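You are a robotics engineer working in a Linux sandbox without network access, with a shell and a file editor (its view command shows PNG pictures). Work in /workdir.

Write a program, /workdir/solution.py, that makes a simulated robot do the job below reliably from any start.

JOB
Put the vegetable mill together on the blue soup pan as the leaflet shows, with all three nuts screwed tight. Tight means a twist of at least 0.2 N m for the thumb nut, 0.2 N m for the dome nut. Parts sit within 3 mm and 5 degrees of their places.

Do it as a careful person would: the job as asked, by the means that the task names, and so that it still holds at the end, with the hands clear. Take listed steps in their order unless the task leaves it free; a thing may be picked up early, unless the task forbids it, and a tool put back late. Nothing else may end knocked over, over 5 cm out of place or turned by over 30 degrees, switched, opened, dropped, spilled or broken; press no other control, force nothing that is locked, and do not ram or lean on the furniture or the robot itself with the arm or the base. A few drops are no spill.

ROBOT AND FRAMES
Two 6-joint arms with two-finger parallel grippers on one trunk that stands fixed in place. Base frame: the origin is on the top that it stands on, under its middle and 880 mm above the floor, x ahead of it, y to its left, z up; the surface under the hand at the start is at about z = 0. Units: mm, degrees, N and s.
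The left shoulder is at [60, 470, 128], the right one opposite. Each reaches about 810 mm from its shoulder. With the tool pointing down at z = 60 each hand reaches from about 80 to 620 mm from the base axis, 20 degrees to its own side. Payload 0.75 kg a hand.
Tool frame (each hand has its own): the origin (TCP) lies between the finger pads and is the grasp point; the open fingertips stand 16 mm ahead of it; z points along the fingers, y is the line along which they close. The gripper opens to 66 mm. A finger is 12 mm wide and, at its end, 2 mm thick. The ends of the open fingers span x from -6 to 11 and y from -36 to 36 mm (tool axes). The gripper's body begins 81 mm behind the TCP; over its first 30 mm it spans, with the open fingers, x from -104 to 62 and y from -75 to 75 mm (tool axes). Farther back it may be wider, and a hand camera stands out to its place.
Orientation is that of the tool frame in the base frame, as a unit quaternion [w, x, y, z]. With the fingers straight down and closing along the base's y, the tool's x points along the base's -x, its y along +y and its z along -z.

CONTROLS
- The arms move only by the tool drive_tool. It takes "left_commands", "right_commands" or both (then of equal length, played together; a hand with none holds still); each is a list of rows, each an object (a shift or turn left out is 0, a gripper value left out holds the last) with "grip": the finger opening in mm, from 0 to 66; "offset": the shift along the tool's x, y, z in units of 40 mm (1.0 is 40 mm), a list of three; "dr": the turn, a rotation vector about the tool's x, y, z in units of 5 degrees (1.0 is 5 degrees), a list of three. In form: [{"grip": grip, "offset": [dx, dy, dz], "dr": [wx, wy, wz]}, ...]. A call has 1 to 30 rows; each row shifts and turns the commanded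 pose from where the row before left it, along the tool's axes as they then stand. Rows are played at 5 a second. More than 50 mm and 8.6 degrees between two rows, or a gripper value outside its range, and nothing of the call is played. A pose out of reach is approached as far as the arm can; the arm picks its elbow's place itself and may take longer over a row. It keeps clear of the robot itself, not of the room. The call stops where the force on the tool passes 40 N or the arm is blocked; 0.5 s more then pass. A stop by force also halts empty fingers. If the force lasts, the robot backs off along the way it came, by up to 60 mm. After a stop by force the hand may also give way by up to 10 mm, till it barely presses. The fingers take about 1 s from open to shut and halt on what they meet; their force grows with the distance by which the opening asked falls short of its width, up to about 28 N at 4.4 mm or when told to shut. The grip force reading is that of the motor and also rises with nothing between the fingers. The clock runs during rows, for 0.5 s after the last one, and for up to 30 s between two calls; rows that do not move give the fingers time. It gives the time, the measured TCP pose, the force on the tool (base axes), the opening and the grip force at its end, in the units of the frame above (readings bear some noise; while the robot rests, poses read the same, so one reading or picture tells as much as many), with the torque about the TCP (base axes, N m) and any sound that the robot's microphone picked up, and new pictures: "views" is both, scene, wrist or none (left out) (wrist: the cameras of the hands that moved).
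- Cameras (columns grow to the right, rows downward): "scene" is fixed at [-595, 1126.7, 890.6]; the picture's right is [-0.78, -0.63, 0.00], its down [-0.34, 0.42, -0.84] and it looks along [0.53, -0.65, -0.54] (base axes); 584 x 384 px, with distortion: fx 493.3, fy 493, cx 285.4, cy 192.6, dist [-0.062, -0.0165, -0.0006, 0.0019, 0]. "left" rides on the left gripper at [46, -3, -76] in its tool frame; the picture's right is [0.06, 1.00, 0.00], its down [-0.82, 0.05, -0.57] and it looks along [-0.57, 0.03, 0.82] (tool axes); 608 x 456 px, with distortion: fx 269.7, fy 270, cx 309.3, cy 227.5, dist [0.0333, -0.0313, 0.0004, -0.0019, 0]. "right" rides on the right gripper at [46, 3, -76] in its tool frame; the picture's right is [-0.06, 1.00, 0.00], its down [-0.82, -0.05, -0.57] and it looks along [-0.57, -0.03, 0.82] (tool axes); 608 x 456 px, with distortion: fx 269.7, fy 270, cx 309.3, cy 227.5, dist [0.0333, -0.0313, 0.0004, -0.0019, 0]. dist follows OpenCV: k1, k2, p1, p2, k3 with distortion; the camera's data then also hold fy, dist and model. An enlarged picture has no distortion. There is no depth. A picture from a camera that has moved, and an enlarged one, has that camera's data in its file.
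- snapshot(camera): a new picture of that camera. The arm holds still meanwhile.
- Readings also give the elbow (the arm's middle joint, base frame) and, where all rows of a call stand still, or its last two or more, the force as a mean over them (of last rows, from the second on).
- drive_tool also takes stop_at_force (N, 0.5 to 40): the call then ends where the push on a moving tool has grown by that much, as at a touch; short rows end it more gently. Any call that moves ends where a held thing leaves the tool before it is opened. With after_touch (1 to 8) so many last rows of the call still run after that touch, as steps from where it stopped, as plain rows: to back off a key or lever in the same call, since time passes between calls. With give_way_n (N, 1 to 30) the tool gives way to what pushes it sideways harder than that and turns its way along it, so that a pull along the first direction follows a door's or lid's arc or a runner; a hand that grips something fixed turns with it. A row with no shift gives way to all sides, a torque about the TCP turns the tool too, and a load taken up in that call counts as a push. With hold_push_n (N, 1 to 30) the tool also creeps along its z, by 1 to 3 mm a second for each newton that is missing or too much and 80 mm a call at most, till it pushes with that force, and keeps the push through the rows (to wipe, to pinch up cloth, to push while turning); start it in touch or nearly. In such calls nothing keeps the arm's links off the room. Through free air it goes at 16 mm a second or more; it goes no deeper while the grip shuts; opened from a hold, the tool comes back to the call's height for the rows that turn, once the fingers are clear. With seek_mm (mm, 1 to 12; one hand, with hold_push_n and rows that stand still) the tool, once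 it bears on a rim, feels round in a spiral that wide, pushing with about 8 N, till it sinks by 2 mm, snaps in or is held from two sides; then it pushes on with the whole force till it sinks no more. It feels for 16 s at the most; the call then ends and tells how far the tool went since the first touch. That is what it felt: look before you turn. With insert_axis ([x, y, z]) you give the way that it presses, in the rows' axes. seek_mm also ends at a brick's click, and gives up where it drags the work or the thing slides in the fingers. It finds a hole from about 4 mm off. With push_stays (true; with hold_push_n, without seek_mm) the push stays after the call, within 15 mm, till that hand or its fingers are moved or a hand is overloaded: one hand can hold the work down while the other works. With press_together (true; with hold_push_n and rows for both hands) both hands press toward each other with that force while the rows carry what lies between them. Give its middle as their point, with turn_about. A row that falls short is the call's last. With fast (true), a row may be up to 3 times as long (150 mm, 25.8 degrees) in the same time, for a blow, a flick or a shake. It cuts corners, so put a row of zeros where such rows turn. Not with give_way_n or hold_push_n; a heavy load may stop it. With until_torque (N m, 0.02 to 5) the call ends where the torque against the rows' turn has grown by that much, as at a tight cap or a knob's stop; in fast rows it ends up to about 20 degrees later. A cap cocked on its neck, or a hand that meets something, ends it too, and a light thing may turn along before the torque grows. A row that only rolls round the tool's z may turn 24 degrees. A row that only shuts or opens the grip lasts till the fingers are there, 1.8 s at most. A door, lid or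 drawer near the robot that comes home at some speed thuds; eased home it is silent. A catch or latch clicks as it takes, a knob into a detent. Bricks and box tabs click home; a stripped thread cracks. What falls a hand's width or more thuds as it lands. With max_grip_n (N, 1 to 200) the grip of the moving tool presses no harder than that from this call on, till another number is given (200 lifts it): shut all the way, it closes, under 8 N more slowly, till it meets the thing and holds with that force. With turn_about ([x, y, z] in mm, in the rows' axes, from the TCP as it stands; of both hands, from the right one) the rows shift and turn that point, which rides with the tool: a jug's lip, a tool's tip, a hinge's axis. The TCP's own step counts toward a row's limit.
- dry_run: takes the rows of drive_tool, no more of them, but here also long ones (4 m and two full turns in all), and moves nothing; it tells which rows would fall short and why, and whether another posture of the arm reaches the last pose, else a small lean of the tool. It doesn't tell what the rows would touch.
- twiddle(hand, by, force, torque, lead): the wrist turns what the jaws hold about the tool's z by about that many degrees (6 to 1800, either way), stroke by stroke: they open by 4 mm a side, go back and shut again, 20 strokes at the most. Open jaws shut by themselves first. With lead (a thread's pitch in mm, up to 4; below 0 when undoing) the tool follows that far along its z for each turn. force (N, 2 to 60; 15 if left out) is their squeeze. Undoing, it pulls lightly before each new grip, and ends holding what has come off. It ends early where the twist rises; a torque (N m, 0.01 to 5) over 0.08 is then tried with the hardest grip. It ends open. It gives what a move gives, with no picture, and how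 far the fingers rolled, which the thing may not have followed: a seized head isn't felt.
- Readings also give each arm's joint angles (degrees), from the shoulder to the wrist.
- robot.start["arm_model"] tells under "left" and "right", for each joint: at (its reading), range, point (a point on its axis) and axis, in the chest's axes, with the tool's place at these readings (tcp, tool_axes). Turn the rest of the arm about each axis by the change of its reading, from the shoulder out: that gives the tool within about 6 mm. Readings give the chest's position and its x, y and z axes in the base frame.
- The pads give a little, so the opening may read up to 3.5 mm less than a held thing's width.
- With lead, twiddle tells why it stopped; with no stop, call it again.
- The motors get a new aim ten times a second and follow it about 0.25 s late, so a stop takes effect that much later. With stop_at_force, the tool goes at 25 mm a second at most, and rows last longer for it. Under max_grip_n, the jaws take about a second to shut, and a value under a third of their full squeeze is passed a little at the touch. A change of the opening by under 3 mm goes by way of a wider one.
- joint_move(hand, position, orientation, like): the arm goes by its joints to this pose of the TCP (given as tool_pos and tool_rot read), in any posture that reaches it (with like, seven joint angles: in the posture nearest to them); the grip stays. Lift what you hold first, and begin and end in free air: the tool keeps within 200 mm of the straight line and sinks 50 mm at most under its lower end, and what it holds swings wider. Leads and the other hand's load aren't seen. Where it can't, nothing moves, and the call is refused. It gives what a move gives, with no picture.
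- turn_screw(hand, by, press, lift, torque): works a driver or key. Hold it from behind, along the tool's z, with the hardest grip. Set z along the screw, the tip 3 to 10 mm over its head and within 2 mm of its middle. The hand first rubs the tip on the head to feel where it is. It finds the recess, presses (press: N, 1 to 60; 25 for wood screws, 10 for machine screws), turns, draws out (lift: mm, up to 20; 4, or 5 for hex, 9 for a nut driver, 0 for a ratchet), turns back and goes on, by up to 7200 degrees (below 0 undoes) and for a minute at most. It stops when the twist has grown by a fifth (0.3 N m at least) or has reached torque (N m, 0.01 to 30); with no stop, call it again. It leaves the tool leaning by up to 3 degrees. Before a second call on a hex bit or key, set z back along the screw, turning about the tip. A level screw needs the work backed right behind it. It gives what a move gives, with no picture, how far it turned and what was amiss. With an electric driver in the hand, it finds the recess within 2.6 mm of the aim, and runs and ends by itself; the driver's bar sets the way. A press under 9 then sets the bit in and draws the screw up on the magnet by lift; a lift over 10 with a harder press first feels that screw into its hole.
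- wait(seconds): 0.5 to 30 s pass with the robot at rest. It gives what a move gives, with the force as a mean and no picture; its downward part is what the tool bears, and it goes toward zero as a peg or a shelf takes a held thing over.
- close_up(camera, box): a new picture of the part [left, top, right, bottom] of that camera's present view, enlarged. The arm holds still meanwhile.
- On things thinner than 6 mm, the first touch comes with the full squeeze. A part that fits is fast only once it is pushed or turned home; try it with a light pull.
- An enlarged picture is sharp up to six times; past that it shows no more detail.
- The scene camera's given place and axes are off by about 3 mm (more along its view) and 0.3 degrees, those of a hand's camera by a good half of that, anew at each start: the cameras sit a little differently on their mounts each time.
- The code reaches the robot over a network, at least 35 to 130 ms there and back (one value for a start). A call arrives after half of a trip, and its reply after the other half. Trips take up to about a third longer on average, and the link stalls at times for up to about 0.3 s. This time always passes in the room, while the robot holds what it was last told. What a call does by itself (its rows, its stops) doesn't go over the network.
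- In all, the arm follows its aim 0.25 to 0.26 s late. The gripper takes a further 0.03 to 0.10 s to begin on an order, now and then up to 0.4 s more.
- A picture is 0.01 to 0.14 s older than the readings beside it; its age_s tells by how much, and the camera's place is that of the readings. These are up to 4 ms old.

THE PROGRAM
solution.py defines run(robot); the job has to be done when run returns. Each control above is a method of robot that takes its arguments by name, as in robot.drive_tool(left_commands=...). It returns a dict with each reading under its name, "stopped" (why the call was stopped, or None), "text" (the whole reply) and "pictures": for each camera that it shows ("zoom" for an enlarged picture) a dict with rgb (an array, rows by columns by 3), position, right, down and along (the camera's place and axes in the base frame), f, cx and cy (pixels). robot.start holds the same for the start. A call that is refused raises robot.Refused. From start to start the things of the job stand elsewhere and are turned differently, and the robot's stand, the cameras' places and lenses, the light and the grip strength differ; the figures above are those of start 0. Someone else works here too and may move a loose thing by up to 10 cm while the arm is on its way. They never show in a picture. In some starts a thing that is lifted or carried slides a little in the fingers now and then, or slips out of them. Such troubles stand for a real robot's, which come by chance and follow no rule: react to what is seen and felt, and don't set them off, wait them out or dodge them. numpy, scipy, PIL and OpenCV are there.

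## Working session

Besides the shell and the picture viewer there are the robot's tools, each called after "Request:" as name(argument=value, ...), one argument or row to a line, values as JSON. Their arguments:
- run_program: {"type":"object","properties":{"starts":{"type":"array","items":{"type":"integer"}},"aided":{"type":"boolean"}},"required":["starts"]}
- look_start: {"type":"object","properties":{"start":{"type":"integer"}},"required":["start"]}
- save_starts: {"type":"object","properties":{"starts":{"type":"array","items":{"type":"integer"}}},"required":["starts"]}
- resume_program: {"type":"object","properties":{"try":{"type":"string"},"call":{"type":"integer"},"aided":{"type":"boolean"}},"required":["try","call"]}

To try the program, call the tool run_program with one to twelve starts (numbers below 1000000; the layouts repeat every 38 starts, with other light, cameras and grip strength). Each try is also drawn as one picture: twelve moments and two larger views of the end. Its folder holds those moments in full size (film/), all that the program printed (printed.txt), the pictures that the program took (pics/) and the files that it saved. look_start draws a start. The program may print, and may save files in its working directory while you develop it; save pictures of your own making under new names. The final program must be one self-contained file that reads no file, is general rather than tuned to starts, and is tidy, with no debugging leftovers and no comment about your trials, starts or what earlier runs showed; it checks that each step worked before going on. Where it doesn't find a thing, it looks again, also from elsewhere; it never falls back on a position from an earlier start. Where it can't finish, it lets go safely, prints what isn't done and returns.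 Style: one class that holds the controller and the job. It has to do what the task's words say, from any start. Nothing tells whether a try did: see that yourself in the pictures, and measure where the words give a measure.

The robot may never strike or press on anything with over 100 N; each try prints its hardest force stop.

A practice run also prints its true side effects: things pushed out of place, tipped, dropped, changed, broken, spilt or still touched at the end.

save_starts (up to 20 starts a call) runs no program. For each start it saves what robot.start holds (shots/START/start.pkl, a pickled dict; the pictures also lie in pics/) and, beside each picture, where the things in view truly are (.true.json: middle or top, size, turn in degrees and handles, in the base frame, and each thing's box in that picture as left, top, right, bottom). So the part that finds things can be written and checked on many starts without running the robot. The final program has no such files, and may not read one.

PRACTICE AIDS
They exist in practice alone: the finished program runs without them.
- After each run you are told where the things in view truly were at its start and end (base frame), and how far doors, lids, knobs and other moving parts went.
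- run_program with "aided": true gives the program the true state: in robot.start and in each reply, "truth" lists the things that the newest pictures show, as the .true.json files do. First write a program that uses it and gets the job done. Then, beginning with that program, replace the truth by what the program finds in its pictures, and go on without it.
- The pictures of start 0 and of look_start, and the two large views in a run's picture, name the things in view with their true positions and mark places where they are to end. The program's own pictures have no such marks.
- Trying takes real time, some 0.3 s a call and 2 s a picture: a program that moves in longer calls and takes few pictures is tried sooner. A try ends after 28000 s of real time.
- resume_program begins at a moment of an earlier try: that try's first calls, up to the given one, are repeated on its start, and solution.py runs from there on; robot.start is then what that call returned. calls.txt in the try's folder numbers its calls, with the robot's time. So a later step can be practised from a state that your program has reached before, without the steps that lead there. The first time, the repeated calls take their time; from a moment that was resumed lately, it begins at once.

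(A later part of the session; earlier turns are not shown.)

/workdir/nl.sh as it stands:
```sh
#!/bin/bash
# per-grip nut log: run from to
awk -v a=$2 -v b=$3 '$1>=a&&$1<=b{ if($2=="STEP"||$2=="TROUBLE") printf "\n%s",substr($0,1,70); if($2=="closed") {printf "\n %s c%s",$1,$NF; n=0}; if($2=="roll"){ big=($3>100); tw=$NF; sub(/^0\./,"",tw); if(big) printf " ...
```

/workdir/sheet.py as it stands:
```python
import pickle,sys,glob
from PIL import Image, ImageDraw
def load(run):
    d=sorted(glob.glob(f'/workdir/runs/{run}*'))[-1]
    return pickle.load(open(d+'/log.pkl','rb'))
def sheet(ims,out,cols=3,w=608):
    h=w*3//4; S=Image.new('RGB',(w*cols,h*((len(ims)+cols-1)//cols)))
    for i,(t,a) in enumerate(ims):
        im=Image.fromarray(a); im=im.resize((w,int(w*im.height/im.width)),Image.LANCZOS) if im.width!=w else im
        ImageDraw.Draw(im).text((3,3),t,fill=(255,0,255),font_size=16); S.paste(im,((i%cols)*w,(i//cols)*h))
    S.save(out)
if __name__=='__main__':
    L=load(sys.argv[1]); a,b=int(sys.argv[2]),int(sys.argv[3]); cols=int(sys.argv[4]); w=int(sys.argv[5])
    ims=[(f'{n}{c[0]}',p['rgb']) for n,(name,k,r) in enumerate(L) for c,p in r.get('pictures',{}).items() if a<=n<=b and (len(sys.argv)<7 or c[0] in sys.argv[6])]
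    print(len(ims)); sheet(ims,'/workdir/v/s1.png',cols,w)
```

```bash
cd /workdir; ./nl.sh 046_start44 949 1231 | cut -c1-150; ./nl.sh 046_start48 1891 2175 | cut -c1-150;  ./nl.sh 046_start52 1249 1662 | cut -c1-150;  ./nl.sh 046_start55 1002 1412 | cut -c1-150
```

```text
949 STEP fasten dome try 0 clock 1229 cpu 78
 959 c23.9
 1004 c24.1 [ q159 rel5/z174/y-130/o0 Fz17 06]
 1014 c23.8 [ q159 rel48/z174/y-133/o1 Fz8 04]
 1023 c24.5 [ q159 rel89/z173/y-134/o0 Fz13 04]
 1033 c24.9 [ q160 rel129/z172/y-135/o1 Fz5 01]
 1044 c24.9 [ q159 rel169/z171/y-134/o1 Fz21 06]
 1055 c24.7 [ q159 rel-151/z170/y-135/o2 Fz10 02]
 1064 c24.3 [S q128 rel-83/z169/y-135/o5 Fz3 -0.06]
 1074 c24.3 rel-82/z169/y-139/o6 Fz9 -82:06 -83:12 -83:08 -82:11 -83:01
 1088 c24.1 [S q-147 rel-93/z169/y-131/o5 Fz0 -0.12] rel-92/z169/y-133/o6 Fz-2 -92:-0.02
 1098 c24.9 rel-92/z170/y-138/o6 Fz-1 -92:03 -92:10 -93:16 -96:19 -100:16 -103:19 -107:19 -110:21 -111:20 -112:20 -112:18 -112:11
 1120 c23.8 rel-112/z169/y-138/o6 Fz4 -112:13 -113:23 -117:25 -120:22 -124:25 -128:23 -131:27 -135:30 -138:29 -141:27 -146:25 -150:34
 1141 c24.1 rel-151/z169/y-138/o6 Fz4 -151:16 -150:23 -153:29 -156:32 -159:30 -162:32 -166:35 -169:35 -173:36 -175:36 -178:37 178:38
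 1163 c24.9 rel178/z169/y-140/o7 Fz7 178:13 178:27 177:27 176:24 176:22 176:12 176:08
 1180 c24.9 rel176/z169/y-140/o7 Fz-0 176:07 176:20 176:23 175:30 175:26 174:26 174:10
1197 STEP align_crank try 0 clock 1564 cpu 93
 1209 c24.7 [ q154 rel174/z169/y-96/o7 Fz0 02]
 1227 c24.5 rel174/z169/y-102/o7 Fz3 174:03
1231 STEP centre_bowl try 0 clock 1619 cpu 96

1891 STEP fasten dome try 0 clock 1981 cpu 96
 1901 c24.9
 1952 c24.3 [ q159 rel101/z174/y-134/o0 Fz12 08]
 1963 c23.4 [ q159 rel144/z174/y-134/o0 Fz8 01]
 1974 c23.4 [ q160 rel-169/z173/y-136/o2 Fz3 02]
 1986 c23.4 [ q159 rel-125/z172/y-135/o1 Fz13 05]
 1997 c23.4 [ q160 rel-81/z171/y-135/o1 Fz6 01]
 2008 c23.7 [ q160 rel-34/z170/y-135/o0 Fz14 01]
 2019 c23.1 [S q133 rel34/z169/y-131/o1 Fz5 -0.07]
 2028 c24.9 rel33/z169/y-134/o1 Fz12 33:12 32:15 28:09 25:15 21:14 17:13 18:16 17:06 17:04 17:01
 2047 c23.4 rel17/z169/y-137/o1 Fz0 17:16 14:18 11:22 7:17 3:22 -1:23 -4:19 -8:20 -12:22 -14:24 -19:23 -22:31
 2068 c24.0 rel-23/z169/y-137/o1 Fz10 -23:12 -25:28 -28:25 -31:27 -34:22 -38:22 -42:25 -45:30 -48:34 -52:31 -55:31 -59:36
 2089 c24.9 rel-60/z169/y-135/o1 Fz0 -60:23 -60:18 -61:18 -61:17 -61:12 -61:09 -61:05
 2105 c24.6 rel-61/z169/y-136/o1 Fz0 -61:31 -61:25 -61:23 -62:20 -62:19 -61:11 -62:02
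 2121 c24.6 rel-62/z169/y-136/o2 Fz9 -62:23 -62:27 -63:25 -63:21 -63:14 -63:05 -64:05 -64:02
2139 STEP align_crank try 0 clock 2306 cpu 110
 2153 c24.9 [ q-14 rel-63/z169/y85/o2 Fz1 05]
 2171 c23.7 rel-63/z169/y76/o2 Fz2 -63:03
2175 STEP centre_bowl try 0 clock 2354 cpu 112

1249 STEP fasten dome try 0 clock 1420 cpu 94
 1258 c25.0
 1304 c23.0 [ q160 rel-73/z174/y-146/o-1 Fz13 05]
 1312 c23.0 [ q160 rel-27/z174/y-147/o0 Fz9 09]
 1320 c23.4 [ q160 rel17/z173/y-147/o0 Fz10 04]
 1331 c23.8 [ q160 rel63/z172/y-147/o0 Fz5 01]
 1341 c23.8 [ q160 rel109/z171/y-147/o0 Fz22 05]
 1353 c23.0 [ q160 rel155/z170/y-148/o2 Fz4 04]
 1364 c23.4 [S q151 rel-152/z169/y-147/o3 Fz1 -0.05]
 1372 c23.0 rel-153/z169/y-152/o3 Fz2 -153:15 -155:14 -160:18 -163:16 -167:18 -170:16 -174:21 -177:20 179:22 175:23 172:27 168:28
 1395 c24.2 rel167/z169/y-148/o3 Fz6 167:20 164:22 160:23 156:25 153:19 151:27 147:27 145:26 140:27 136:32 133:28 129:30
 1417 c24.6 rel129/z169/y-149/o4 Fz0 129:23 128:21 127:30 128:28 127:19 128:18 128:09 128:05
 1435 c24.6 rel126/z169/y-150/o3 Fz14 126:30 123:34 120:34 116:36 112:35 110:35 110:35 110:28 109:21 108:18 109:07 109:08
 1462 c0.0
1462 TROUBLE the fingers missed the dome @ ['fasten', 'screw', 'close_
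1467 STEP fasten dome try 1 clock 1709 cpu 104
1486 TROUBLE the bar has moved @ ['fasten', 'centre_bowl', 'slide', 's
1486 STEP fasten dome try 2 clock 1758 cpu 109
 1509 c25.0
1537 TROUBLE the crank has moved @ ['fasten', 'hold_crank', 'reach']
1537 STEP fasten dome try 3 clock 1830 cpu 124
 1549 c25.0 [ q130 rel109/z171/y-96/o4 Fz-1 03]
 1568 c23.0 rel109/z169/y-103/o4 Fz0 109:02
 1593 c23.8 rel109/z169/y-105/o4 Fz18 109:02 109:06 109:07 109:11 109:27 108:30 107:40 104:37 100:32 96:39 94:43
1613 STEP align_crank try 0 clock 1947 cpu 130
 1624 c24.6 [ q161 rel93/z170/y-72/o4 Fz1 02]
 1643 c24.2 rel93/z169/y-92/o4 Fz10 93:05
 1658 c24.2 rel93/z169/y-100/o4 Fz3 93:06
1662 STEP centre_bowl try 0 clock 2013 cpu 133

1002 STEP fasten dome try 0 clock 1157 cpu 61
 1012 c23.3
 1062 c24.8 [ q159 rel150/z174/y-144/o0 Fz7 02]
 1073 c24.5 [ q159 rel174/z173/y-144/o0 Fz12 06]
 1084 c23.6 [ q159 rel-141/z173/y-145/o0 Fz21 03]
 1093 c23.6 [ q160 rel-96/z172/y-145/o1 Fz11 05]
 1103 c23.3 [ q160 rel-55/z171/y-141/o0 Fz16 01]
 1115 c23.6 [ q160 rel-10/z170/y-144/o2 Fz9 02]
 1126 c23.4 [S q124 rel71/z169/y-141/o0 Fz-0 03]
 1138 c24.8 rel71/z170/y-144/o0 Fz-0 71:15 69:17 67:12 67:10 67:-0.02 67:-0.01
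 1156 c24.8 rel66/z169/y-145/o-1 Fz-1 66:08 63:15 60:11 56:13 53:16 49:16 45:22 44:17 43:19 43:15 43:09 43:03
 1178 c23.3 rel43/z169/y-145/o0 Fz12 43:12 42:17 38:16 34:13 30:17 28:18 24:16 20:23 16:25 13:26 10:28 6:29
 1198 c23.1 rel4/z169/y-147/o0 Fz13 4:24 0:27 -2:25 -6:25 -10:29 -14:29 -18:33 -22:32 -26:35 -29:33 -32:40 -36:39
 1219 c23.3 rel-36/z169/y-155/o1 Fz13 -36:07 -36:07 -37:25 -37:34 -40:38 -42:40 -45:44
1231 TROUBLE the dome does not go down @ ['fasten', 'screw']
1236 STEP fasten dome try 1 clock 1477 cpu 73
 1259 c24.9
 1312 c23.6 rel-46/z169/y-152/o0 Fz-1 -46:08 -45:09 -45:15 -46:26 -46:34 -48:39 -51:41
1328 STEP align_crank try 0 clock 1598 cpu 84
 1339 c24.8 [ q123 rel-51/z170/y-80/o1 Fz0 05]
 1354 c24.0 rel-52/z169/y-89/o1 Fz1 -52:02
1358 TROUBLE the crank is not where it was @ ['align_crank', 'spin', '
1358 STEP align_crank try 1 clock 1647 cpu 89
 1371 c23.2 [ q101 rel-51/z171/y6/o1 Fz-1 02]
 1391 c23.4 rel-51/z171/y-84/o1 Fz-11 -51:02
 1408 c23.6 rel-52/z170/y-90/o1 Fz-1 -52:-0.00
1412 TROUBLE the crank is not where it was @ ['align_crank', 'spin', '
```

```bash
cd /workdir; cat o.sh; ./o.sh 046_start39 353 470 | grep -v "route\|way " | cut -c1-170 | head -90
```

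```text
#!/bin/bash
# o.sh run from-call [to-call] : compact log
d=$(ls -d /workdir/runs/$1 2>/dev/null || ls -d /workdir/runs/$1* | tail -1)
awk -v a=${2:-0} -v b=${3:-99999} '($1+0>=a && $1+0<=b) || $1 !~ /^[0-9]/' $d/out.txt | python3 -c "
import sys,re
out=[]
for l in sys.stdin:
    l=l.rstrip()
    m=re.match(r'\d+ +cmp (.*?) est-true (\(.*?\)) *(yaw \S+)? *tilt (\S+) true (\(.*?\)) (\S+)',l)
    if m: out[-1]+=f' |{m[1][:4]}{m[2]}'+(' y'+m[3][4:] if m[3] else '')+(' t'+m[4] if float(m[4].split('/')[0])>1.5 or float(m[4].split('/')[1])>1.5 else '')+(m[5] if '$T' else '')
    elif ' way ' in l and 'inf None' in l: pass
    else:
        l=re.sub(r' +',' ',l)
        l=re.sub(r' (look|survey) \d+ (.) (.*)',lambda m:' '+m[1][0]+m[2]+' '+' '.join(w for w in m[3].split() if w[0]=='*' or int(w.split(':')[1])<45 or w[:4] in('bowl','pan:')),l)
        l=re.sub(r' z \[.*\] q',' q',l)
        out.append(l)
print('\n'.join(x[:230] for x in out))"
353 ll bowl:54 *bar:70 |bar(-0.5 3.9 0.0) y1
353 seated bar True (0.4 0.8 -0.2 0.0 0.1 0.3)
353 STEP fasten nut 1 try 0 clock 407 cpu 55
357 lr bowl:45 pan:59 nut2:26 *nut1:77 |nut (6.0 -1.9 2.3)
359 lr pan:57 bowl:49 nut2:25 *nut1:78 |nut (6.2 -1.8 2.3)
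361 lr pan:62 bowl:53 *nut1:78 |nut (5.8 -2.2 1.9)
363 settle 1 (-0.0 -0.4 -0.2 0.0 -0.1 -0.2)
364 closed nut 1 24.6
366 lr bowl:45 pan:58 *nut1:79 |nut (5.4 -1.2 2.7)
366 INHAND nut 1 (0.9 1.2 1.1 0.2 -0.2 0.5)
368 lr *bowl:60 *nut1:65 pan:67 |nut (2.2 5.2 0.2) |bowl(-0.9 3.6 0.2) y1
370 settle 2 (0.8 -0.8 -0.5 0.1 -0.1 -0.4)
372 lr *bowl:61 pan:61 *nut1:59
372 lr *nut1:77 *bowl:70 |nut (2.0 3.8 0.6) |bowl(-1.0 3.5 0.2) y0
374 settle 2 (-0.6 -0.1 -0.5 0.0 -0.0 0.2)
378 SINK (-0.2 -0.4 8.1 -0.3 0.1 0.3) 4.7/4 3.8/4 4.6/-4
379 lr bowl:63 pan:62 *nut1:63 |nut (2.0 4.0 0.5)
379 TROUBLE the nut 1 does not go home @ ['fasten', 'install', 'place']
380 STEP fasten nut 1 try 1 clock 438 cpu 57
380 seated nut 1 False (-0.0 0.6 34.3 -0.2 0.1 0.7)
382 lr *bowl:60 *nut1:62 pan:72 |nut (1.6 4.2 0.4) |bowl(-1.4 3.0 0.2) y0
383 settle 1 (-0.5 1.4 1.1 0.4 -0.0 -0.4)
385 lr *bowl:62 pan:60 *nut1:59
385 lr *nut1:76 *bowl:69 |nut (2.1 3.9 0.6) |bowl(-1.5 3.0 0.2) y0
389 settle 4 (0.2 0.6 0.7 0.3 -0.2 -0.1)
394 SINK (0.1 -1.2 -1.0 0.4 -0.1 0.3) 3.9/10 1.5/4 -0.8/0 -1.0/6
395 lr bowl:67 pan:61 *nut1:63 |nut (1.7 5.0 0.4)
399 lr bowl:63 pan:62 *nut1:73 |nut (1.8 5.0 0.1)
399 seated nut 1 True (1.6 0.8 5.5 0.2 -0.6 2.1)
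403 ll bowl:43 *nut1:78 pan:71 |nut (1.1 5.9 -0.3)
405 ll bowl:39 *nut1:82 pan:73 |nut (0.9 6.1 -0.4)
407 ll bowl:40 *nut1:81 pan:69 |nut (0.7 6.2 -0.1)
410 settle 2 (0.2 -0.4 -0.8 0.1 0.2 0.2)
411 closed nut 1 24.0
412 roll 320 q 159 rel-17/z160/y94 Fz0 op24.0 twist 0.04
415 ll *bowl:41 *nut1:82 pan:74 |nut (0.7 5.4 0.3) t2.0/0 |bowl(-2.2 2.7 0.3) y0
415 TROUBLE the bowl is not where it was @ ['fasten', 'screw', 'expect']
417 STEP fasten nut 1 try 2 clock 482 cpu 59
420 ll bowl:43 *nut1:78 pan:70 |nut (0.7 5.5 0.0) t1.9/0
422 ll bowl:43 *nut1:82 pan:73 |nut (0.6 5.6 -0.1) t2.0/0
424 ll bowl:40 *nut1:83 pan:72 |nut (0.5 5.7 -0.3) t2.1/0
432 settle 7 (-0.3 0.9 -4.8 0.1 0.2 0.0)
433 closed nut 1 24.4
434 roll 320 q 159 rel27/z159/y94 Fz5 op24.2 twist 0.06
437 ll *bowl:43 *nut1:83 pan:74 |nut (0.3 5.3 0.3) t2.2/0 |bowl(-1.6 2.6 0.3) y0
437 TROUBLE the bowl is not where it was @ ['fasten', 'screw', 'expect']
439 STEP fasten nut 1 try 3 clock 508 cpu 60
442 ll bowl:43 *nut1:80 pan:76 |nut (0.3 5.4 0.0) t2.3/0
444 ll bowl:40 *nut1:85 pan:72 |nut (0.3 5.5 -0.1) t2.3/0
446 ll bowl:43 *nut1:87 pan:73 |nut (0.2 5.5 -0.1) t2.3/0
449 settle 2 (-0.7 -0.0 0.5 0.1 0.1 -0.2)
450 closed nut 1 24.4
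451 roll 320 q 159 rel71/z158/y94 Fz-0 op24.2 twist 0.02
454 ll *bowl:43 *nut1:82 pan:68 |nut (-0.1 5.1 0.4) t2.3/0 |bowl(-1.7 3.7 0.3) y0
454 TROUBLE the bowl is not where it was @ ['fasten', 'screw', 'expect']
456 STEP fasten nut 1 try 4 clock 529 cpu 62
459 ll bowl:44 *nut1:76 |nut (-0.1 5.2 0.2) t2.4/0
461 ll bowl:41 *nut1:83 pan:76 |nut (-0.2 5.3 0.1) t2.4/0
463 ll bowl:42 *nut1:84 pan:74 |nut (-0.3 5.3 0.2) t2.4/0
465 settle 1 (0.5 -0.3 0.2 -0.1 -0.0 -0.0)
466 closed nut 1 24.9
467 roll 320 q 160 rel113/z158/y93 Fz1 op24.6 twist 0.05
470 ll *bowl:44 *nut1:82 pan:76 |nut (-0.4 5.4 0.5) t2.8/0 |bowl(-2.4 3.0 0.3) y0
470 TROUBLE the bowl is not where it was @ ['fasten', 'screw', 'expect']
 bowl (3.5 4.1 0.0 0.3 0.2 -33.0)
 disc (-1.3 -0.1 -0.1 -0.1 0.4 0.8)
 paddle (1.6 0.7 -0.2 0.2 -0.1 0.8)
 spring (1.4 2.3 0.1 2.7 -1.3 -0.8)
 bar (-0.2 0.3 0.2 0.8 0.0 0.4)
 nut 1 (-0.1 -0.4 -0.9 -1.8 -0.4 -3.4)
```

```bash
cd /workdir; cat src/e_looking.py
```

```text
    # ------------------------------------------------------------ looking

    def picture(self, hand, at=None, times=3):
        """A view of that hand's camera; with a point, an enlarged one around it."""
        arm = self.arms[hand]
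        if at is None:
            picture = self.call('snapshot', camera=hand)['pictures'][hand]
        else:
            half = arm.view.size / 2 / times
            middle = np.clip(pixels(arm.view, carry(inv(self.eye(hand)), at)), half, arm.view.size - half)
            corners = np.r_[middle - half, middle + half].astype(int).tolist()
            picture = self.call('close_up', camera=hand, box=corners)['pictures']['zoom']
        self.note_joints(hand, inverse(hand, camera_pose(picture) @ inv(arm.mount)))
        view = view_of(picture, hand, arm.opening)
        if at is None:
            arm.view = view
        return view

    def outline(self, view, name):
        """A function that gives the visible part of a thing's outline for its pose in the camera's axes."""
        hand, model = view.hand, SHAPES.get(name, view.fingers)
        others = [(inv(self.pose(other)) @ self.eye(hand) if hand in self.bearers(other) else None,
                   self.pose_in(other, name), SHAPES.get(other, view.fingers))
                  for other in [*self.things, hand] if other != name]

        def visible(pose):
            eye = inv(pose)[:3, 3]
            samples = np.vstack([model.edges] + [flanks(eye, *tube) for tube in model.tubes])
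            samples = samples[in_picture(view, carry(pose, samples[:, :3]))]
            if name != hand:
                samples = samples[~hidden(samples[:, :3], eye, model)]
            for camera, relative, other in others:
                relative = relative if camera is None else camera @ pose
                samples = samples[~hidden(carry(relative, samples[:, :3]), carry(relative, eye), other)]
            return samples
        return visible

    def in_sight(self, view, name):
        return len(self.outline(view, name)(inv(self.eye(view.hand)) @ self.pose(name)))

    def fit(self, view, name, least=10):
        """Fit a thing's outline and learn from it if it fits. Gives the share of the outline that does."""
        before = self.beliefs()
        for last in (False, True):
            pose, slopes = self.sighting(view.hand, name)
            sight = pose[:3, 3] @ pose[:3, :3] / norm(pose[:3, 3])
            blur = max(0, norm(pose[:3, 3]) - 130) * .003
            scatter = np.diag(spread(.12 + blur, .12 + blur, .05, .1) ** 2)
            scatter[:3, :3] += np.outer(sight, sight) * (2 * blur) ** 2
            fit = fit_outline(view, pose, slopes @ self.covariance @ slopes.T + scatter, self.outline(view, name), self.rng)
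            quality = fit.quality if fit and fit.count >= least and fit.surprise < 5 else 0
            if quality < FITS:
                self.believe(before)
                break
            final = last or fit.width < 6
            share = inv(np.eye(6) + fit.information @ scatter) * (1 if final else .02)
            self.learn(slopes, share @ fit.information, share @ fit.vector)
            if final:
                break
        view.fits[name] = quality
        return quality

    def track(self, view, name):
        """Fit a thing that may have shifted, ever more loosely until it fits well; coils half fit in many ways."""
        before, best = self.beliefs(), (0, 0, None)
        firm = PARTS[name].firm if name in self.done else LOOKS[name].rest if self.things[name].on is None else (1.5, 2)
        slacks, enough = ((0, 0, 0, .7, .7, .7, .7, 2), .82) if name == 'spring' else ((0, 1, 3), FITS_WELL)
        for slack in slacks:
            self.loosen(name, slack * spread(2, *np.minimum(firm, (1.5, 2)), 3))
            quality = self.fit(view, name)
            best = max(best, (quality - .04 * slack, quality, self.beliefs()), key=lambda entry: entry[0])
            self.believe(before)
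            if quality >= enough:
                break
        if best[1] >= FITS:
            self.believe(best[2])
        view.fits[name] = best[1]
        return best[1] >= FITS

    def find_turn(self, view, name, pace, *riders):
        """See how a part has turned, with those that ride on it."""
        before, best = self.beliefs(), (FITS, self.beliefs())
        for angle in range(0, 360, pace):
            self.turned(name, angle, pace / 2)
            quality = np.mean([self.fit(view, each, 25) for each in (*riders, name)])
            best = max(best, (quality, self.beliefs()), key=lambda option: option[0])
            self.believe(before)
            if riders and angle == 0 and quality > 1.15 * FITS_WELL:
                break
        self.believe(best[1])

    def look(self, hand, *names, closely=None):
        """Take a picture and learn from all that it shows. Gives those of the named things that it does not show."""
        view = self.picture(hand)
        if 'crank' in names and 'crank' in self.done:
            self.loosen('crank', spread(.5, .5, 3, 1))
            self.find_turn(view, 'paddle', 15, 'crank')
        if 'spring' in names and self.is_loose('spring'):
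            self.find_turn(view, 'spring', 30)
        counts = {name: self.in_sight(view, name) for name in self.things if name in names or name not in self.covered()}
        found = {}
        for name in sorted(counts, key=lambda name: -counts[name] * (1 if name in names else 2)):
            if name in names:
                found[name] = self.track(view, name)
            elif counts[name] >= 25:
                self.fit(view, name, 25)
        for name, count in counts.items():
            if self.is_loose(name) and view.fits.get(name, 1) < FITS and count > len(SHAPES[name].edges) / 3:
                found[name] = self.spot(view, name)
        if closely is not None:
            view = self.picture(hand, closely, 2.2)
            for name in names:
                found[name] = self.track(view, name) or found.get(name)
        return [name for name in names if not found.get(name) and counts[name] >= 20]

    def is_bare(self, name):
        return all(thing.on != name for thing in self.things.values())

    def is_loose(self, name):
        return name in SPOTTED and self.things[name].on is None and self.is_bare(name)

    def is_fixed(self, name):
        """Whether a part is on the mill for good; a nut is once it has run some turns down its thread."""
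        return name in self.done and (name not in self.nuts or len(self.nuts[name].idle) > 3)

    def covered(self):
        return [name for name, cover in (('disc', 'paddle'), ('spring', 'bar')) if cover in self.done]

    def in_colour(self, view):
        if view.colours is None:
            view.colours = colour_maps(view, self.clear_of_fingers(view))
        return view

    def agreement(self, view, name):
        """How well the colours suit a thing where it is thought to be: its worst cue, from -1 to 1."""
        eye, colours, cues = self.eye(view.hand), self.in_colour(view).colours, []
        for colour, *sets in LOOKS[name].cues:
            means = []
            for sign, points in ((sign, carry(self.pose(name), each)) for sign, each in zip(BOTH, sets) if len(each)):
                shown = in_picture(view, carry(inv(eye), points)) & ~self.screened(points, eye[:3, 3], [name, 'board'])
                columns, rows = np.rint(pixels(view, carry(inv(eye), points[shown]))).astype(int).T
                weight = colours['any'][rows, columns].sum()
                means.append(sign * colours[colour][rows, columns].sum() / max(weight, .6 * len(points)))
            cues.append(np.mean(means))
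        return min(cues)

    def clear_of_fingers(self, view):
        """The picture's mask: 1 where the fingers leave the view free."""
        rows, columns = np.mgrid[0:view.size[1]:4, 0:view.size[0]:4]
        matrix = np.r_[np.c_[np.diag(view.focal), view.centre], [[0, 0, 1]]]
        rays = cv2.undistortPoints(np.c_[columns.ravel(), rows.ravel()].astype('f4')[:, None], matrix, np.array(view.lens))
        mount = self.arms[view.hand].mount
        free = ~hidden(carry(mount, 200 * np.c_[rays[:, 0], np.ones(rows.size)]), mount[:3, 3], view.fingers)
        return cv2.resize(cv2.erode(free.reshape(rows.shape).astype('f4'), np.ones((3, 3))), tuple(view.size))

    def screened(self, points, eye, but=()):
        """Which points other things hide from the eye."""
        result = np.zeros(len(points), bool)
        for name in self.things:
            if name not in but:
                inward = inv(self.pose(name))
                result |= hidden(carry(inward, points), carry(inward, eye), SHAPES[name])
        return result

    def footing(self, point):
        """The height of what bears a thing at this point, and the doubt about that."""
        if 'board' not in self.things:
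            return 4.5, 5
        outside = (np.abs(carry(inv(self.pose('board')), point)[:2]) - [137.5, 125]).max()
        return (4.5, 5) if abs(outside) < 12 else (0, 0) if outside > 0 else (9, 0)

    def on_counter(self, points):
        """Which points lie in the work area, between the counter's edge and the appliances behind the board."""
        back = self.pose('board')[0, 3] + 145 if 'board' in self.things else 520
        return (points[..., 0] > -50) & (points[..., 0] < back) & (np.abs(points[..., 1] - 170) < 640)

    def try_place(self, view, name, pose, doubt):
        """See whether a thing that is sought stands at about this pose."""
        before = self.beliefs()
        self.put(name, None, pose, doubt)
        if self.fit(view, name, 25) < FITS_WELL or self.agreement(view, name) < -.08:
            self.believe(before)

    def spot(self, view, name):
        """Search a view for a thing by its colours and prove it by its outline."""
        hand, look, eye = view.hand, LOOKS[name], self.eye(view.hand)
        middle = np.array([0, 0, SHAPES[name].cloud[:, 2].mean()])
        floor = 0 if look.size >= 60 and name != 'bar' else 5
        twins = [self.pose(other)[:3, 3] for other in self.things if other != name and LOOKS[other] is look]
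        options = [(score, pose) for score, pose in proposals(self.in_colour(view), eye, look, floor)
                   if self.on_counter(pose[:3, 3])
                   and all(norm(pose[:2, 3] - point[:2]) > 20 for point in twins)
                   and (look.size >= 60 or not self.screened(carry(pose, [middle + (0, 0, 4)]), eye[:3, 3], [name])[0])]
        before, best, close_up = self.beliefs(), (0, None), None
        for score, pose in options[:3]:
            if look.size < 30 and close_up is None:
                close_up = self.picture(hand, carry(pose, middle + (30 * (name == 'crank'), 0, 0)), 3 + (name != 'crank'))
            self.anchor(hand, name, pose, middle, floor == 5)
            quality = self.fit(close_up or view, name, len(SHAPES[name].edges) / 3.5)
            agreement = self.agreement(view, name)
            if quality >= .5 and agreement + quality - FITS_WELL >= look.agrees and quality + agreement / 3 > best[0]:
                best = quality + agreement / 3, self.beliefs()
            elif quality >= FITS_WELL:
                self.hints[name] = pose[:3, 3]
            self.believe(before)
        if best[1]:
            self.believe(best[1])
            view.fits[name] = best[0]
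        return best[1] is not None

    def anchor(self, hand, name, pose, middle, stand):
        """Tie a thing to the line of sight on which it was spotted. It is entered anew if it was not expected there."""
        look, eye = LOOKS[name], self.eye(hand)[:3, 3]
        height, doubt = self.footing(pose[:3, 3]) if stand else (pose[2, 3], 0)
        sight = carry(pose, middle) - eye
        pose = frame(sight * (height - pose[2, 3]) / sight[2]) @ pose
        for anew in (name not in self.things, True):
            if anew:
                self.put(name, self.things[name].on if name in self.things else None, pose,
                         spread(60, np.hypot(look.rest[0], doubt), look.rest[1], 30 if len(look.yaws) > 1 else 8))
            known = self.pose(name)
            yaw = wrapped(yaw_of(pose) - yaw_of(known), look.period) if len(look.yaws) > 1 else 0
            across = np.eye(3) - np.outer(sight, sight) / (sight @ sight)
            lever = np.c_[known[:3, :3], known[:3, :3] @ np.cross(np.eye(3), middle).T]
            information = lever.T @ across @ lever / (2.5 + look.size / 25) ** 2
            information[5, 5] += (len(look.yaws) > 1) / rad(look.period / len(look.yaws) / 2 + 2) ** 2
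            miss = np.r_[(pose[:3, 3] - known[:3, 3]) @ known[:3, :3], 0, 0, rad(yaw)]
            slopes = self.sighting(hand, name)[1]
            doubts = slopes @ self.covariance @ slopes.T
            if anew or miss @ information @ inv(np.eye(6) + doubts @ information) @ miss < 16:
                return self.learn(slopes, information, information @ miss)

    def vague(self, hand, name):
        """Whether the camera knows too little of where to expect a thing to trust its outline alone."""
        slopes = self.sighting(hand, name)[1][:3]
        return np.trace(slopes @ self.covariance @ slopes.T) > 15 ** 2

    def beside_board(self):
        """Where the search for the leaflet begins: to the right of the board, facing it."""
        return upright(*self.pose('board')[:2, 3] - (107, 366), 0, -90)

    def survey(self, hand):
        """Take a picture, tie the arm to the known things in it, then spot the others."""
        arm, view = self.arms[hand], self.picture(hand)
        for name in [name for name in LOOKS if name in self.things and name not in self.covered()]:
            if not self.holder(name) and self.in_sight(view, name) >= 25:
                vague = self.vague(hand, name)
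                if (vague or self.fit(view, name, 25) < FITS) and self.is_loose(name) and not (vague and name in NUTS):
                    self.spot(view, name)
        for name in [name for name in SPOTTED if name not in self.things]:
            if name == 'board' and not arm.views and max(view.fits.values(), default=0) < FITS:
                continue
            if name not in NUTS or not any(self.vague(hand, nut) for nut in NUTS if nut in self.things):
                if not self.spot(view, name) and name in self.lost:
                    self.try_place(view, name, self.lost[name], spread(3, 2, 3, 5))
        if 'board' in self.things and 'leaflet' not in self.things:
            self.hints['leaflet'] = self.beside_board()[:3, 3]
            self.try_place(view, 'leaflet', self.beside_board(), np.r_[10, 18, 1, rad([.5, .5, 4.5])])
        arm.views += max(view.fits.values(), default=0) >= FITS_WELL
```

```bash
cd /workdir; ./nl.sh 046_start39 489 610 | cut -c1-150; ./o.sh 046_start39 489 610 | grep -E " l[lr] |settle|TROUB" | cut -c1-130 | tail -32; for r in runs/046_*; do echo -n "$r: "; grep -h " look " $r/out.txt | grep -o "\*\?bowl:[0-9]*" | cut -d: -f2 | sort -n | awk '{a[NR]=$1} END{print a[1],a[int(NR*.02)+1],a[int(NR*.1)],a[int(NR*.5)],a[int(NR*.9)]}'; done
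```

```text
489 STEP fasten nut 1 try 6 clock 572 cpu 63
 499 c25.5 [ q159 rel-165/z156/y92 Fz4 06]
503 TROUBLE the nut 1 is not where it was @ ['fasten', 'screw', 'expec
505 STEP fasten nut 1 try 7 clock 594 cpu 64
 514 c24.2 [S q3 rel-68/z155/y73 Fz-0 -0.17]
 522 c25.7 rel-70/z155/y72 Fz7 -70:19 -74:24 -76:26 -79:35 -82:38 -83:32 -83:28 -83:23 -83:03
 542 c24.0 rel-83/z155/y68 Fz1 -83:35 -86:43 -89:46 -90:00
 552 c24.9 rel-89/z155/y67 Fz6 -89:09 -89:16 -90:37 -89:-0.02
 563 c25.3 rel-89/z155/y65 Fz0 -89:14 -89:05 -89:00
 571 c25.3 [S q-147 rel-91/z155/y65 Fz0 -0.34] rel-91/z155/y65 Fz0 -91:-0.00
 577 c25.5 rel-91/z155/y64 Fz4 -91:15 -91:10 -91:07 -91:-0.03
 586 c25.5 rel-91/z155/y64 Fz4 -91:19 -92:01 -92:12 -92:-0.00
 596 c25.5 rel-91/z155/y63 Fz8 -91:18 -92:09 -92:-0.04 -92:-0.02
604 TROUBLE the nut 1 does not go down @ ['fasten', 'screw']
607 STEP leave try 0 clock 692 cpu 69
492 ll bowl:45 *nut1:80 pan:77 |nut (-0.9 5.6 -1.1) t2.5/0
494 ll bowl:42 *nut1:86 pan:73 |nut (-0.9 5.6 -1.2) t2.4/0
496 ll bowl:44 *nut1:82 pan:72 |nut (-0.9 5.6 -1.2) t2.4/0
498 settle 1 (-0.3 0.1 -0.6 0.2 0.1 -0.2)
503 ll bar:19 padd:20 *bowl:52 *nut1:0 pan:47 |nut (2.6 7.0 0.2) t2.6/0 |bowl(-1.8 5.7 0.2) y1
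503 TROUBLE the nut 1 is not where it was @ ['fasten', 'screw', 'expect']
508 ll bowl:52 pan:50 *nut1:79 |nut (-0.4 4.7 -0.4) t3.1/0
510 ll bowl:56 pan:48 *nut1:84 |nut (-0.5 4.7 0.0) t3.2/0
512 ll bowl:54 pan:44 *nut1:82 |nut (-0.6 4.8 0.1) t3.0/0
513 settle 0 (0.2 0.1 0.0 0.1 0.3 0.1)
518 ll *bowl:57 pan:42 *nut1:80 |nut (-0.5 4.9 -0.4) t2.7/0 |bowl(-1.6 5.3 0.0) y0
521 settle 3 (-0.3 0.5 -1.2 0.2 0.6 -0.1)
536 ll pan:36 *bowl:57 *nut1:82 padd:0 |nut (-0.8 5.4 -0.3) t2.6/0 |bowl(-2.3 5.2 0.1) y1
541 settle 5 (-1.6 0.4 -0.3 -0.2 0.3 -0.1)
550 ll *bowl:61 pan:42 *nut1:81 padd:0 |nut (-0.4 5.2 -0.2) t2.6/0 |bowl(-2.5 5.3 0.1) y1
551 settle 1 (0.6 -1.0 1.9 -0.2 -0.4 0.2)
560 ll *bowl:62 pan:43 *nut1:81 padd:0 |nut (-0.8 5.6 -0.1) t2.3/0 |bowl(-1.7 5.1 0.1) y1
562 settle 2 (-1.3 0.1 -1.8 0.4 -0.2 -0.2)
570 ll *bowl:62 pan:42 *nut1:81 |nut (0.2 5.5 0.0) t2.3/0 |bowl(-2.2 6.0 0.1) y1
570 settle 0 (-0.1 0.6 -1.7 -0.1 -0.3 0.0)
575 ll *bowl:64 pan:40 *nut1:80 |nut (-0.1 4.8 0.1) t2.3/0 |bowl(-1.7 5.0 0.1) y1
576 settle 1 (0.4 -0.6 -0.9 0.2 0.3 0.4)
585 ll *bowl:63 pan:35 *nut1:79 |nut (-0.6 4.9 -0.1) t2.3/0 |bowl(-2.4 5.8 0.2) y1
585 settle 0 (0.5 0.1 0.1 -0.0 0.2 0.8)
594 ll *bowl:64 pan:37 *nut1:80 |nut (-0.6 5.5 -0.1) t2.2/0 |bowl(-2.1 5.7 0.2) y0
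595 settle 1 (0.9 -0.6 0.8 -0.2 -0.3 0.2)
604 ll *bowl:65 pan:37 *nut1:76 |nut (-0.4 5.4 0.0) t2.2/0 |bowl(-2.2 6.4 0.2) y1
604 TROUBLE the nut 1 does not go down @ ['fasten', 'screw']
runs/046_start39: 39 40 42 56 66
runs/046_start44: 0 52 59 76 81
runs/046_start48: 61 63 67 76 83
runs/046_start52: 15 51 57 68 76
runs/046_start55: 42 48 59 72 82
runs/046_start57: 48 51 56 75 82
runs/046_start59: 24 24  73 74
runs/046_start81: 48 51 58 65 71
```

```bash
cd /workdir; cat src/c_vision.py | sed -n 1,150p; cat rp.py | head -60
```

```text
# ---------------------------------------------------------------- pictures

def camera_pose(picture):
    u, _, v = np.linalg.svd(np.array([picture['right'], picture['down'], picture['along']], float).T)
    return frame(picture['position'], u @ v)


def view_of(picture, hand, opening):
    """A picture with its lens, made ready for finding edges."""
    rgb = picture['rgb'].astype(np.float32)
    return SimpleNamespace(
        hand=hand, rgb=rgb, size=np.array(rgb.shape[1::-1]), smooth=cv2.GaussianBlur(np.sqrt(rgb + 12) * 22, (0, 0), .7),
        focal=np.array([picture['f'], picture.get('fy', picture['f'])]), centre=np.array([picture['cx'], picture['cy']]),
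        lens=picture.get('dist', np.zeros(5)), fingers=fingers(opening), fields={}, colours=None, fits={})


def pixels(view, points):
    """Where points, given in the camera's axes, lie in the picture."""
    depth = np.maximum(points[..., 2], 1)
    x, y = points[..., 0] / depth, points[..., 1] / depth
    square, (k1, k2, p1, p2, k3) = np.minimum(x * x + y * y, 2.4), view.lens
    gain = 1 + square * (k1 + square * (k2 + square * k3))
    return view.centre + view.focal * np.stack([x * gain + 2 * p1 * x * y + p2 * (square + 2 * x * x),
                                                y * gain + 2 * p2 * x * y + p1 * (square + 2 * y * y)], -1)


def in_picture(view, points):
    spots = pixels(view, points)
    return (points[..., 2] > 20) & (spots > 4).all(-1) & (spots < view.size - 5).all(-1)


def edge_field(view, blur):
    """The direction of the picture's edges, as a blurred field of doubled angles."""
    if blur not in view.fields:
        gx, gy = cv2.Sobel(view.smooth, -1, 1, 0, scale=1 / 8), cv2.Sobel(view.smooth, -1, 0, 1, scale=1 / 8)
        xx, yy, xy = (gx * gx).sum(2), (gy * gy).sum(2), (gx * gy).sum(2)
        view.fields[blur] = cv2.GaussianBlur(np.dstack([xx - yy, 2 * xy]) / (xx + yy + 100)[..., None], (0, 0), blur)
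    return view.fields[blur]


def edges_across(view, spots, normals, reach, count=5):
    """Offsets and strengths (0 to 1) of the strongest edges along each normal."""
    offsets = np.arange(-reach - 2, reach + 2.1, .5)
    profile = 0
    for aside in (-1.5, 0, 1.5):
        grid = ((spots + aside * normals[:, ::-1] * [-1, 1])[:, None] + offsets[:, None] * normals[:, None]).astype('f4')
        profile += cv2.remap(view.smooth, grid, None, cv2.INTER_CUBIC, borderMode=cv2.BORDER_REPLICATE) / 3
    slope = norm(profile[:, 2:] - profile[:, :-2], axis=2)
    a, b, c = slope[:, :-2], slope[:, 1:-1], slope[:, 2:]
    peaks = np.where((b > a) & (b >= c), b * b / (b * b + 64), 0)
    places = offsets[2:-2] + .25 * (a - c) / np.minimum(a - 2 * b + c, -1e-6)
    best = np.argsort(-peaks, 1)[:, :count]
    return np.take_along_axis(places, best, 1), np.take_along_axis(peaks, best, 1)


def fit_outline(view, pose, covariance, outline, rng):
    """Lay a thing's outline on the picture's edges, from its expected pose in the camera's axes.

    The search runs over steps in units of the prior: at random first, then by weighted least squares. It gives
    the share of the outline that lies on edges, and what the picture tells of the pose in information form."""
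    values, vectors = np.linalg.eigh(covariance)
    unit = vectors * np.sqrt(np.maximum(values, 1e-12))

    def sampled(guess, most):
        there = pose @ step(unit @ guess)
        samples = outline(there)
        samples = samples[rng.permutation(len(samples))[:most]]
        if len(samples) < 10:
            return None
        points, spots = samples[:, :3], pixels(view, carry(there, samples[:, :3]))
        flow = np.stack([(pixels(view, carry(there, points + .05 * axis)) - spots) / .05 for axis in np.eye(3)], -1)
        normals = np.einsum('nij,nj->ni', flow, samples[:, 3:])[:, ::-1] * [1, -1]
        normals /= norm(normals, axis=1, keepdims=True) + 1e-9
        turn, half = step(unit @ guess)[:3, :3], step(unit @ guess / 2)[:3, :3]
        flow = np.concatenate([flow @ turn.T, np.cross(points[:, None], flow) @ half.T], 2) @ unit
        return SimpleNamespace(spots=spots, normals=normals, across=np.einsum('ni,nij->nj', normals, flow),
                               slack=np.hypot(.6, .2 * view.focal[0] / carry(there, points)[:, 2]), guess=guess)

    def scatter(count, size):
        return rng.normal(size=(count, 6)) @ np.linalg.cholesky(inv(4 * np.eye(6) + 4 * motion / size ** 2)).T

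    def climb(guesses, score, sizes):
        for size in sizes:
            best = guesses[np.argsort(.01 * (guesses ** 2).sum(1) - score(guesses, size))[:30]]
            guesses = np.vstack([best, best[rng.integers(0, 30, 450)] + scatter(450, 1.3 * size)])
        return guesses[0]

    def on_field(guesses, size):
        spots = np.rint(s.spots + (guesses @ s.across.T)[..., None] * s.normals).astype(int).clip(0, view.size - 1)
        doubled = np.c_[s.normals[:, 0] ** 2 - s.normals[:, 1] ** 2, 2 * s.normals.prod(1)]
        return (edge_field(view, size)[spots[..., 1], spots[..., 0]] * doubled).sum(2).mean(1) * 2 * size

    def on_edges(guesses, size):
        grid = np.arange(-reach - 3, reach + 3.1, .25)
        table = (strengths[..., None] * np.exp(-((offsets[..., None] - grid) / size) ** 2 / 2)).max(1)
        cells = np.rint(((guesses - s.guess) @ s.across.T - grid[0]) * 4).astype(int).clip(0, len(grid) - 1)
        return table[np.arange(len(table)), cells].mean(1)

    if not (s := sampled(np.zeros(6), 220)):
        return None
    motion = 2 * s.across.T @ s.across / len(s.spots)
    width = np.sqrt(np.trace(motion))
    guesses = np.vstack([s.guess, 1.2 * rng.normal(size=(int(np.clip(200 * width, 1200, 5000)), 6))])
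    if width > 4:
        sizes = [size for size in (8, 6, 6, 4, 4, 3, 3, 2, 2) if size < max(width / 1.5, 2.1)]
        if not (s := sampled(climb(guesses, on_field, sizes), 220)):
            return None
        guesses = np.vstack([s.guess, s.guess + scatter(1200, 6)])
    reach = int(np.clip(2.5 * width, 4, 9) + s.slack.mean())
    offsets, strengths = edges_across(view, s.spots, s.normals, reach)
    if not (s := sampled(climb(guesses, on_edges, s.slack.mean() * np.array([2, 1.6, 1.3, 1, 1, 1])), 1000)):
        return None
    offsets, strengths = edges_across(view, s.spots, s.normals, int(3 * s.slack.mean() + 2), 4)
    guess = change = s.guess * 0
    for _ in range(8):
        guess = guess + 1.3 * change
        misses = offsets - (s.across @ guess)[:, None]
        hits = strengths * np.exp(-(misses / s.slack[:, None]) ** 2 / 2)
        weights = hits / (hits.sum(1, keepdims=True) + .15) / s.slack[:, None] ** 2 * min(2, 6 / np.sqrt(len(hits)))
        information, pull = (s.across.T * weights.sum(1)) @ s.across, s.across.T @ (weights * misses).sum(1)
        change = np.linalg.solve(information + np.eye(6), pull - s.guess - guess)
    guess, back = s.guess + guess, inv(unit)
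    return SimpleNamespace(information=back.T @ information @ back, vector=back.T @ (pull + information @ guess),
                           quality=hits.max(1).mean(), count=len(hits), surprise=norm(guess), width=width)


def colour_maps(view, mask):
    """How far each pixel is of each colour, from -1 to 1, and 0 where the fingers hide the view."""
    red, green, blue = np.log(cv2.GaussianBlur(view.rgb, (0, 0), 1) + 8).transpose(2, 0, 1)
    light = np.log(view.rgb.mean(2) + 8)
    grain = np.sqrt(cv2.GaussianBlur((light - cv2.GaussianBlur(light, (0, 0), 2)) ** 2, (0, 0), 2.5))
    cool = (.28 - red + blue) / .16
    brown = red - 1.3 * green
    wood = np.median(brown[(cool < 0) & (mask > 0)]) if ((cool < 0) & (mask > 0)).any() else 0
    maps = {'red': (red - green - .7 * (green - blue) - .2) / .15,
            'blue': cv2.dilate((blue - red - .04) / .16, np.ones((5, 5))),
            'grey': np.minimum(np.minimum(cool, (red - blue + .35) / .1), (green - 4.4) / .2),
            'black': np.minimum(cool + .5, (5.05 - red) / .25), 'brown': (brown - wood - .08) / .08,
            'brass': (green - blue - .5 * (red - green) - .42) / .15, 'dotted': (grain - .05) / .03}
    return {'any': mask, **{name: np.clip(values, -1, 1) * mask for name, values in maps.items()}}


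def dots(xs, ys, z):
    return np.array([(x, y, z) for x in np.atleast_1d(xs) for y in np.atleast_1d(ys)], float)


def circle(radius, z, count=16, **more):
    return ring(radius, z, count, **more)[:, :3]


"""offline replay of one look: m=load(run,n) ; m.again()"""
import os; os.environ['OMP_NUM_THREADS']='1'
import sys,glob,pickle,build
exec(build.source()); OPT={}
exec(open('/workdir/harness.py').read()); cv2.setNumThreads(1)
class Replay:
    class Refused(Exception): pass
    def __init__(s,d,n): s.d,s.n=d,n
    def get(s,n):
        f=f'{s.d}/r/p{n}.pkl'
        if not os.path.exists(f): return None
        c,k,P,t=pickle.load(open(f,'rb')); return c,k,{'pictures':{c:{**p,'rgb':cv2.imdecode(p['rgb'],1)} for c,p in P.items()},**({'truth':t} if t else {})}
    def snapshot(s,camera): s.now=s.get(s.n)[2]; return s.now
    def close_up(s,camera,box):
        n=s.n+1
        while (g:=s.get(n)) and g[0]=='close_up':
            if np.abs(np.array(g[1]['box'])-box).max()<20: return g[2]
            n+=1
        p=s.now['pictures'][camera]; v=view_of(p,camera,66); k=608/(box[2]-box[0]); K=np.r_[np.c_[np.diag(v.focal),v.centre],[[0,0,1]]]
        c=(v.centre-box[:2]+.5)*k-.5; N=np.array([[p['f']*k,0,c[0]],[0,p['f']*k,c[1]],[0,0,1]])
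        m=cv2.initUndistortRectifyMap(K,np.array(v.lens,float),None,N,(608,456),cv2.CV_32FC1)
        q={x:p[x] for x in('position','right','down','along')}; q.update(rgb=cv2.remap(p['rgb'],*m,cv2.INTER_CUBIC),f=p['f']*k,cx=c[0],cy=c[1]); return {'pictures':{'zoom':q}}
def rundir(run): return f'/workdir/runs/{run}' if os.path.isdir(f'/workdir/runs/{run}') else sorted(glob.glob(f'/workdir/runs/{run}*'))[-1]
def marks(run): return sorted(int(os.path.basename(f)[:-4])+1 for f in glob.glob(rundir(run)+'/r/[0-9]*.pkl'))
def load(run,n,cls=None):
    d=rundir(run); cls=cls or Dev; m=cls.__new__(cls); m.__dict__.update(pickle.load(open(f'{d}/r/{n-1}.pkl','rb')))
    os.makedirs('/tmp/rp/o',exist_ok=True); os.makedirs('/tmp/rp/r',exist_ok=True); os.chdir('/tmp/rp'); m.robot=Replay(d,n); m.out=sys.stdout; m.bad=[]; m.t0=0
    m.again=lambda: getattr(m,m.job[0])(*m.job[1],**m.job[2]); m.mark=lambda *a:None
    return m
class Loud(Dev):
    def fit(s,view,name,least=10):
        P,J=s.sighting(view.hand,name); sd=np.sqrt(np.diag(J@s.covariance@J.T)); q=Dev.fit(s,view,name,least)
        print('      fit',name,'%.2f'%q,'sd',G6(sd),'moved',G6(gap(P,s.sighting(view.hand,name)[0]))); return q
    def agreement(s,view,name):
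        a=Dev.agreement(s,view,name); print('      agree',name,'%.2f'%a); return a
if __name__=='__main__':
    for n in sys.argv[2].split(','):
        print(load(sys.argv[1],int(n),Loud if len(sys.argv)>3 else Dev).again())
```

```bash
cd /workdir; awk '$1>=489 && $1<=514' runs/046_start39/out.txt | grep -E "cmp|roll|route|settle|closed" | cut -c1-150; sed -n '497,504p' runs/046_start39/calls.txt; cat osh.py; python3 osh.py 046_start39 0496,0503
```

```text
490   route l (338 76 226) z [226, 226, 223, 223] q (-57 27 52 4 100 -160) 0.0s
492      cmp nut 1 est-true (-0.9 5.6 -1.1)  tilt 2.5/0 true (339 70 157) -113.0
494      cmp nut 1 est-true (-0.9 5.6 -1.2)  tilt 2.4/0 true (339 70 157) -113.0
496      cmp nut 1 est-true (-0.9 5.6 -1.2)  tilt 2.4/0 true (339 70 157) -113.0
498   settle 1 (-0.3 0.1 -0.6 0.2 0.1 -0.2)
499   closed nut 1 25.5
500   roll 321  q 159 rel-165/z156/y92 Fz4 op25.5 twist 0.06
503      cmp nut 1 est-true (2.6 7.0 0.2)  tilt 2.6/0 true (299 73 155) 172.0
503      cmp bowl est-true (-1.8 5.7 0.2) yaw 1 tilt 0.4/0 true (328 177 73) 75.0
506   route l (302 81 225) z [214, 214, 221, 221] q (-61 21 62 4 96 -160) 0.0s
508      cmp nut 1 est-true (-0.4 4.7 -0.4)  tilt 3.1/0 true (298 74 155) 171.0
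510      cmp nut 1 est-true (-0.5 4.7 0.0)  tilt 3.2/0 true (298 74 155) 171.0
512      cmp nut 1 est-true (-0.6 4.8 0.1)  tilt 3.0/0 true (298 74 155) 171.0
513   settle 0 (0.2 0.1 0.0 0.1 0.3 0.1)
514   closed nut 1 24.2
497 577.5 s drive_tool
498 578.3 s drive_tool
499 579.6 s drive_tool
500 586.6 s drive_tool
501 587.7 s drive_tool
502 591.3 s drive_tool
503 591.3 s snapshot
504 592.7 s drive_tool
import sys,glob,numpy as np
from PIL import Image
from sheet import sheet
d=(glob.glob(f'/workdir/runs/{sys.argv[1]}') or sorted(glob.glob(f'/workdir/runs/{sys.argv[1]}*')))[-1]
ns=[int(x) for x in sys.argv[2].split(',')]
cols=int(sys.argv[3]) if len(sys.argv)>3 else min(3,len(ns)); w=int(sys.argv[4]) if len(sys.argv)>4 else 608
sheet([(str(n),np.array(Image.open(f'{d}/o/{n:04}.jpg'))) for n in ns],'/workdir/v/s1.png',cols,w)
```

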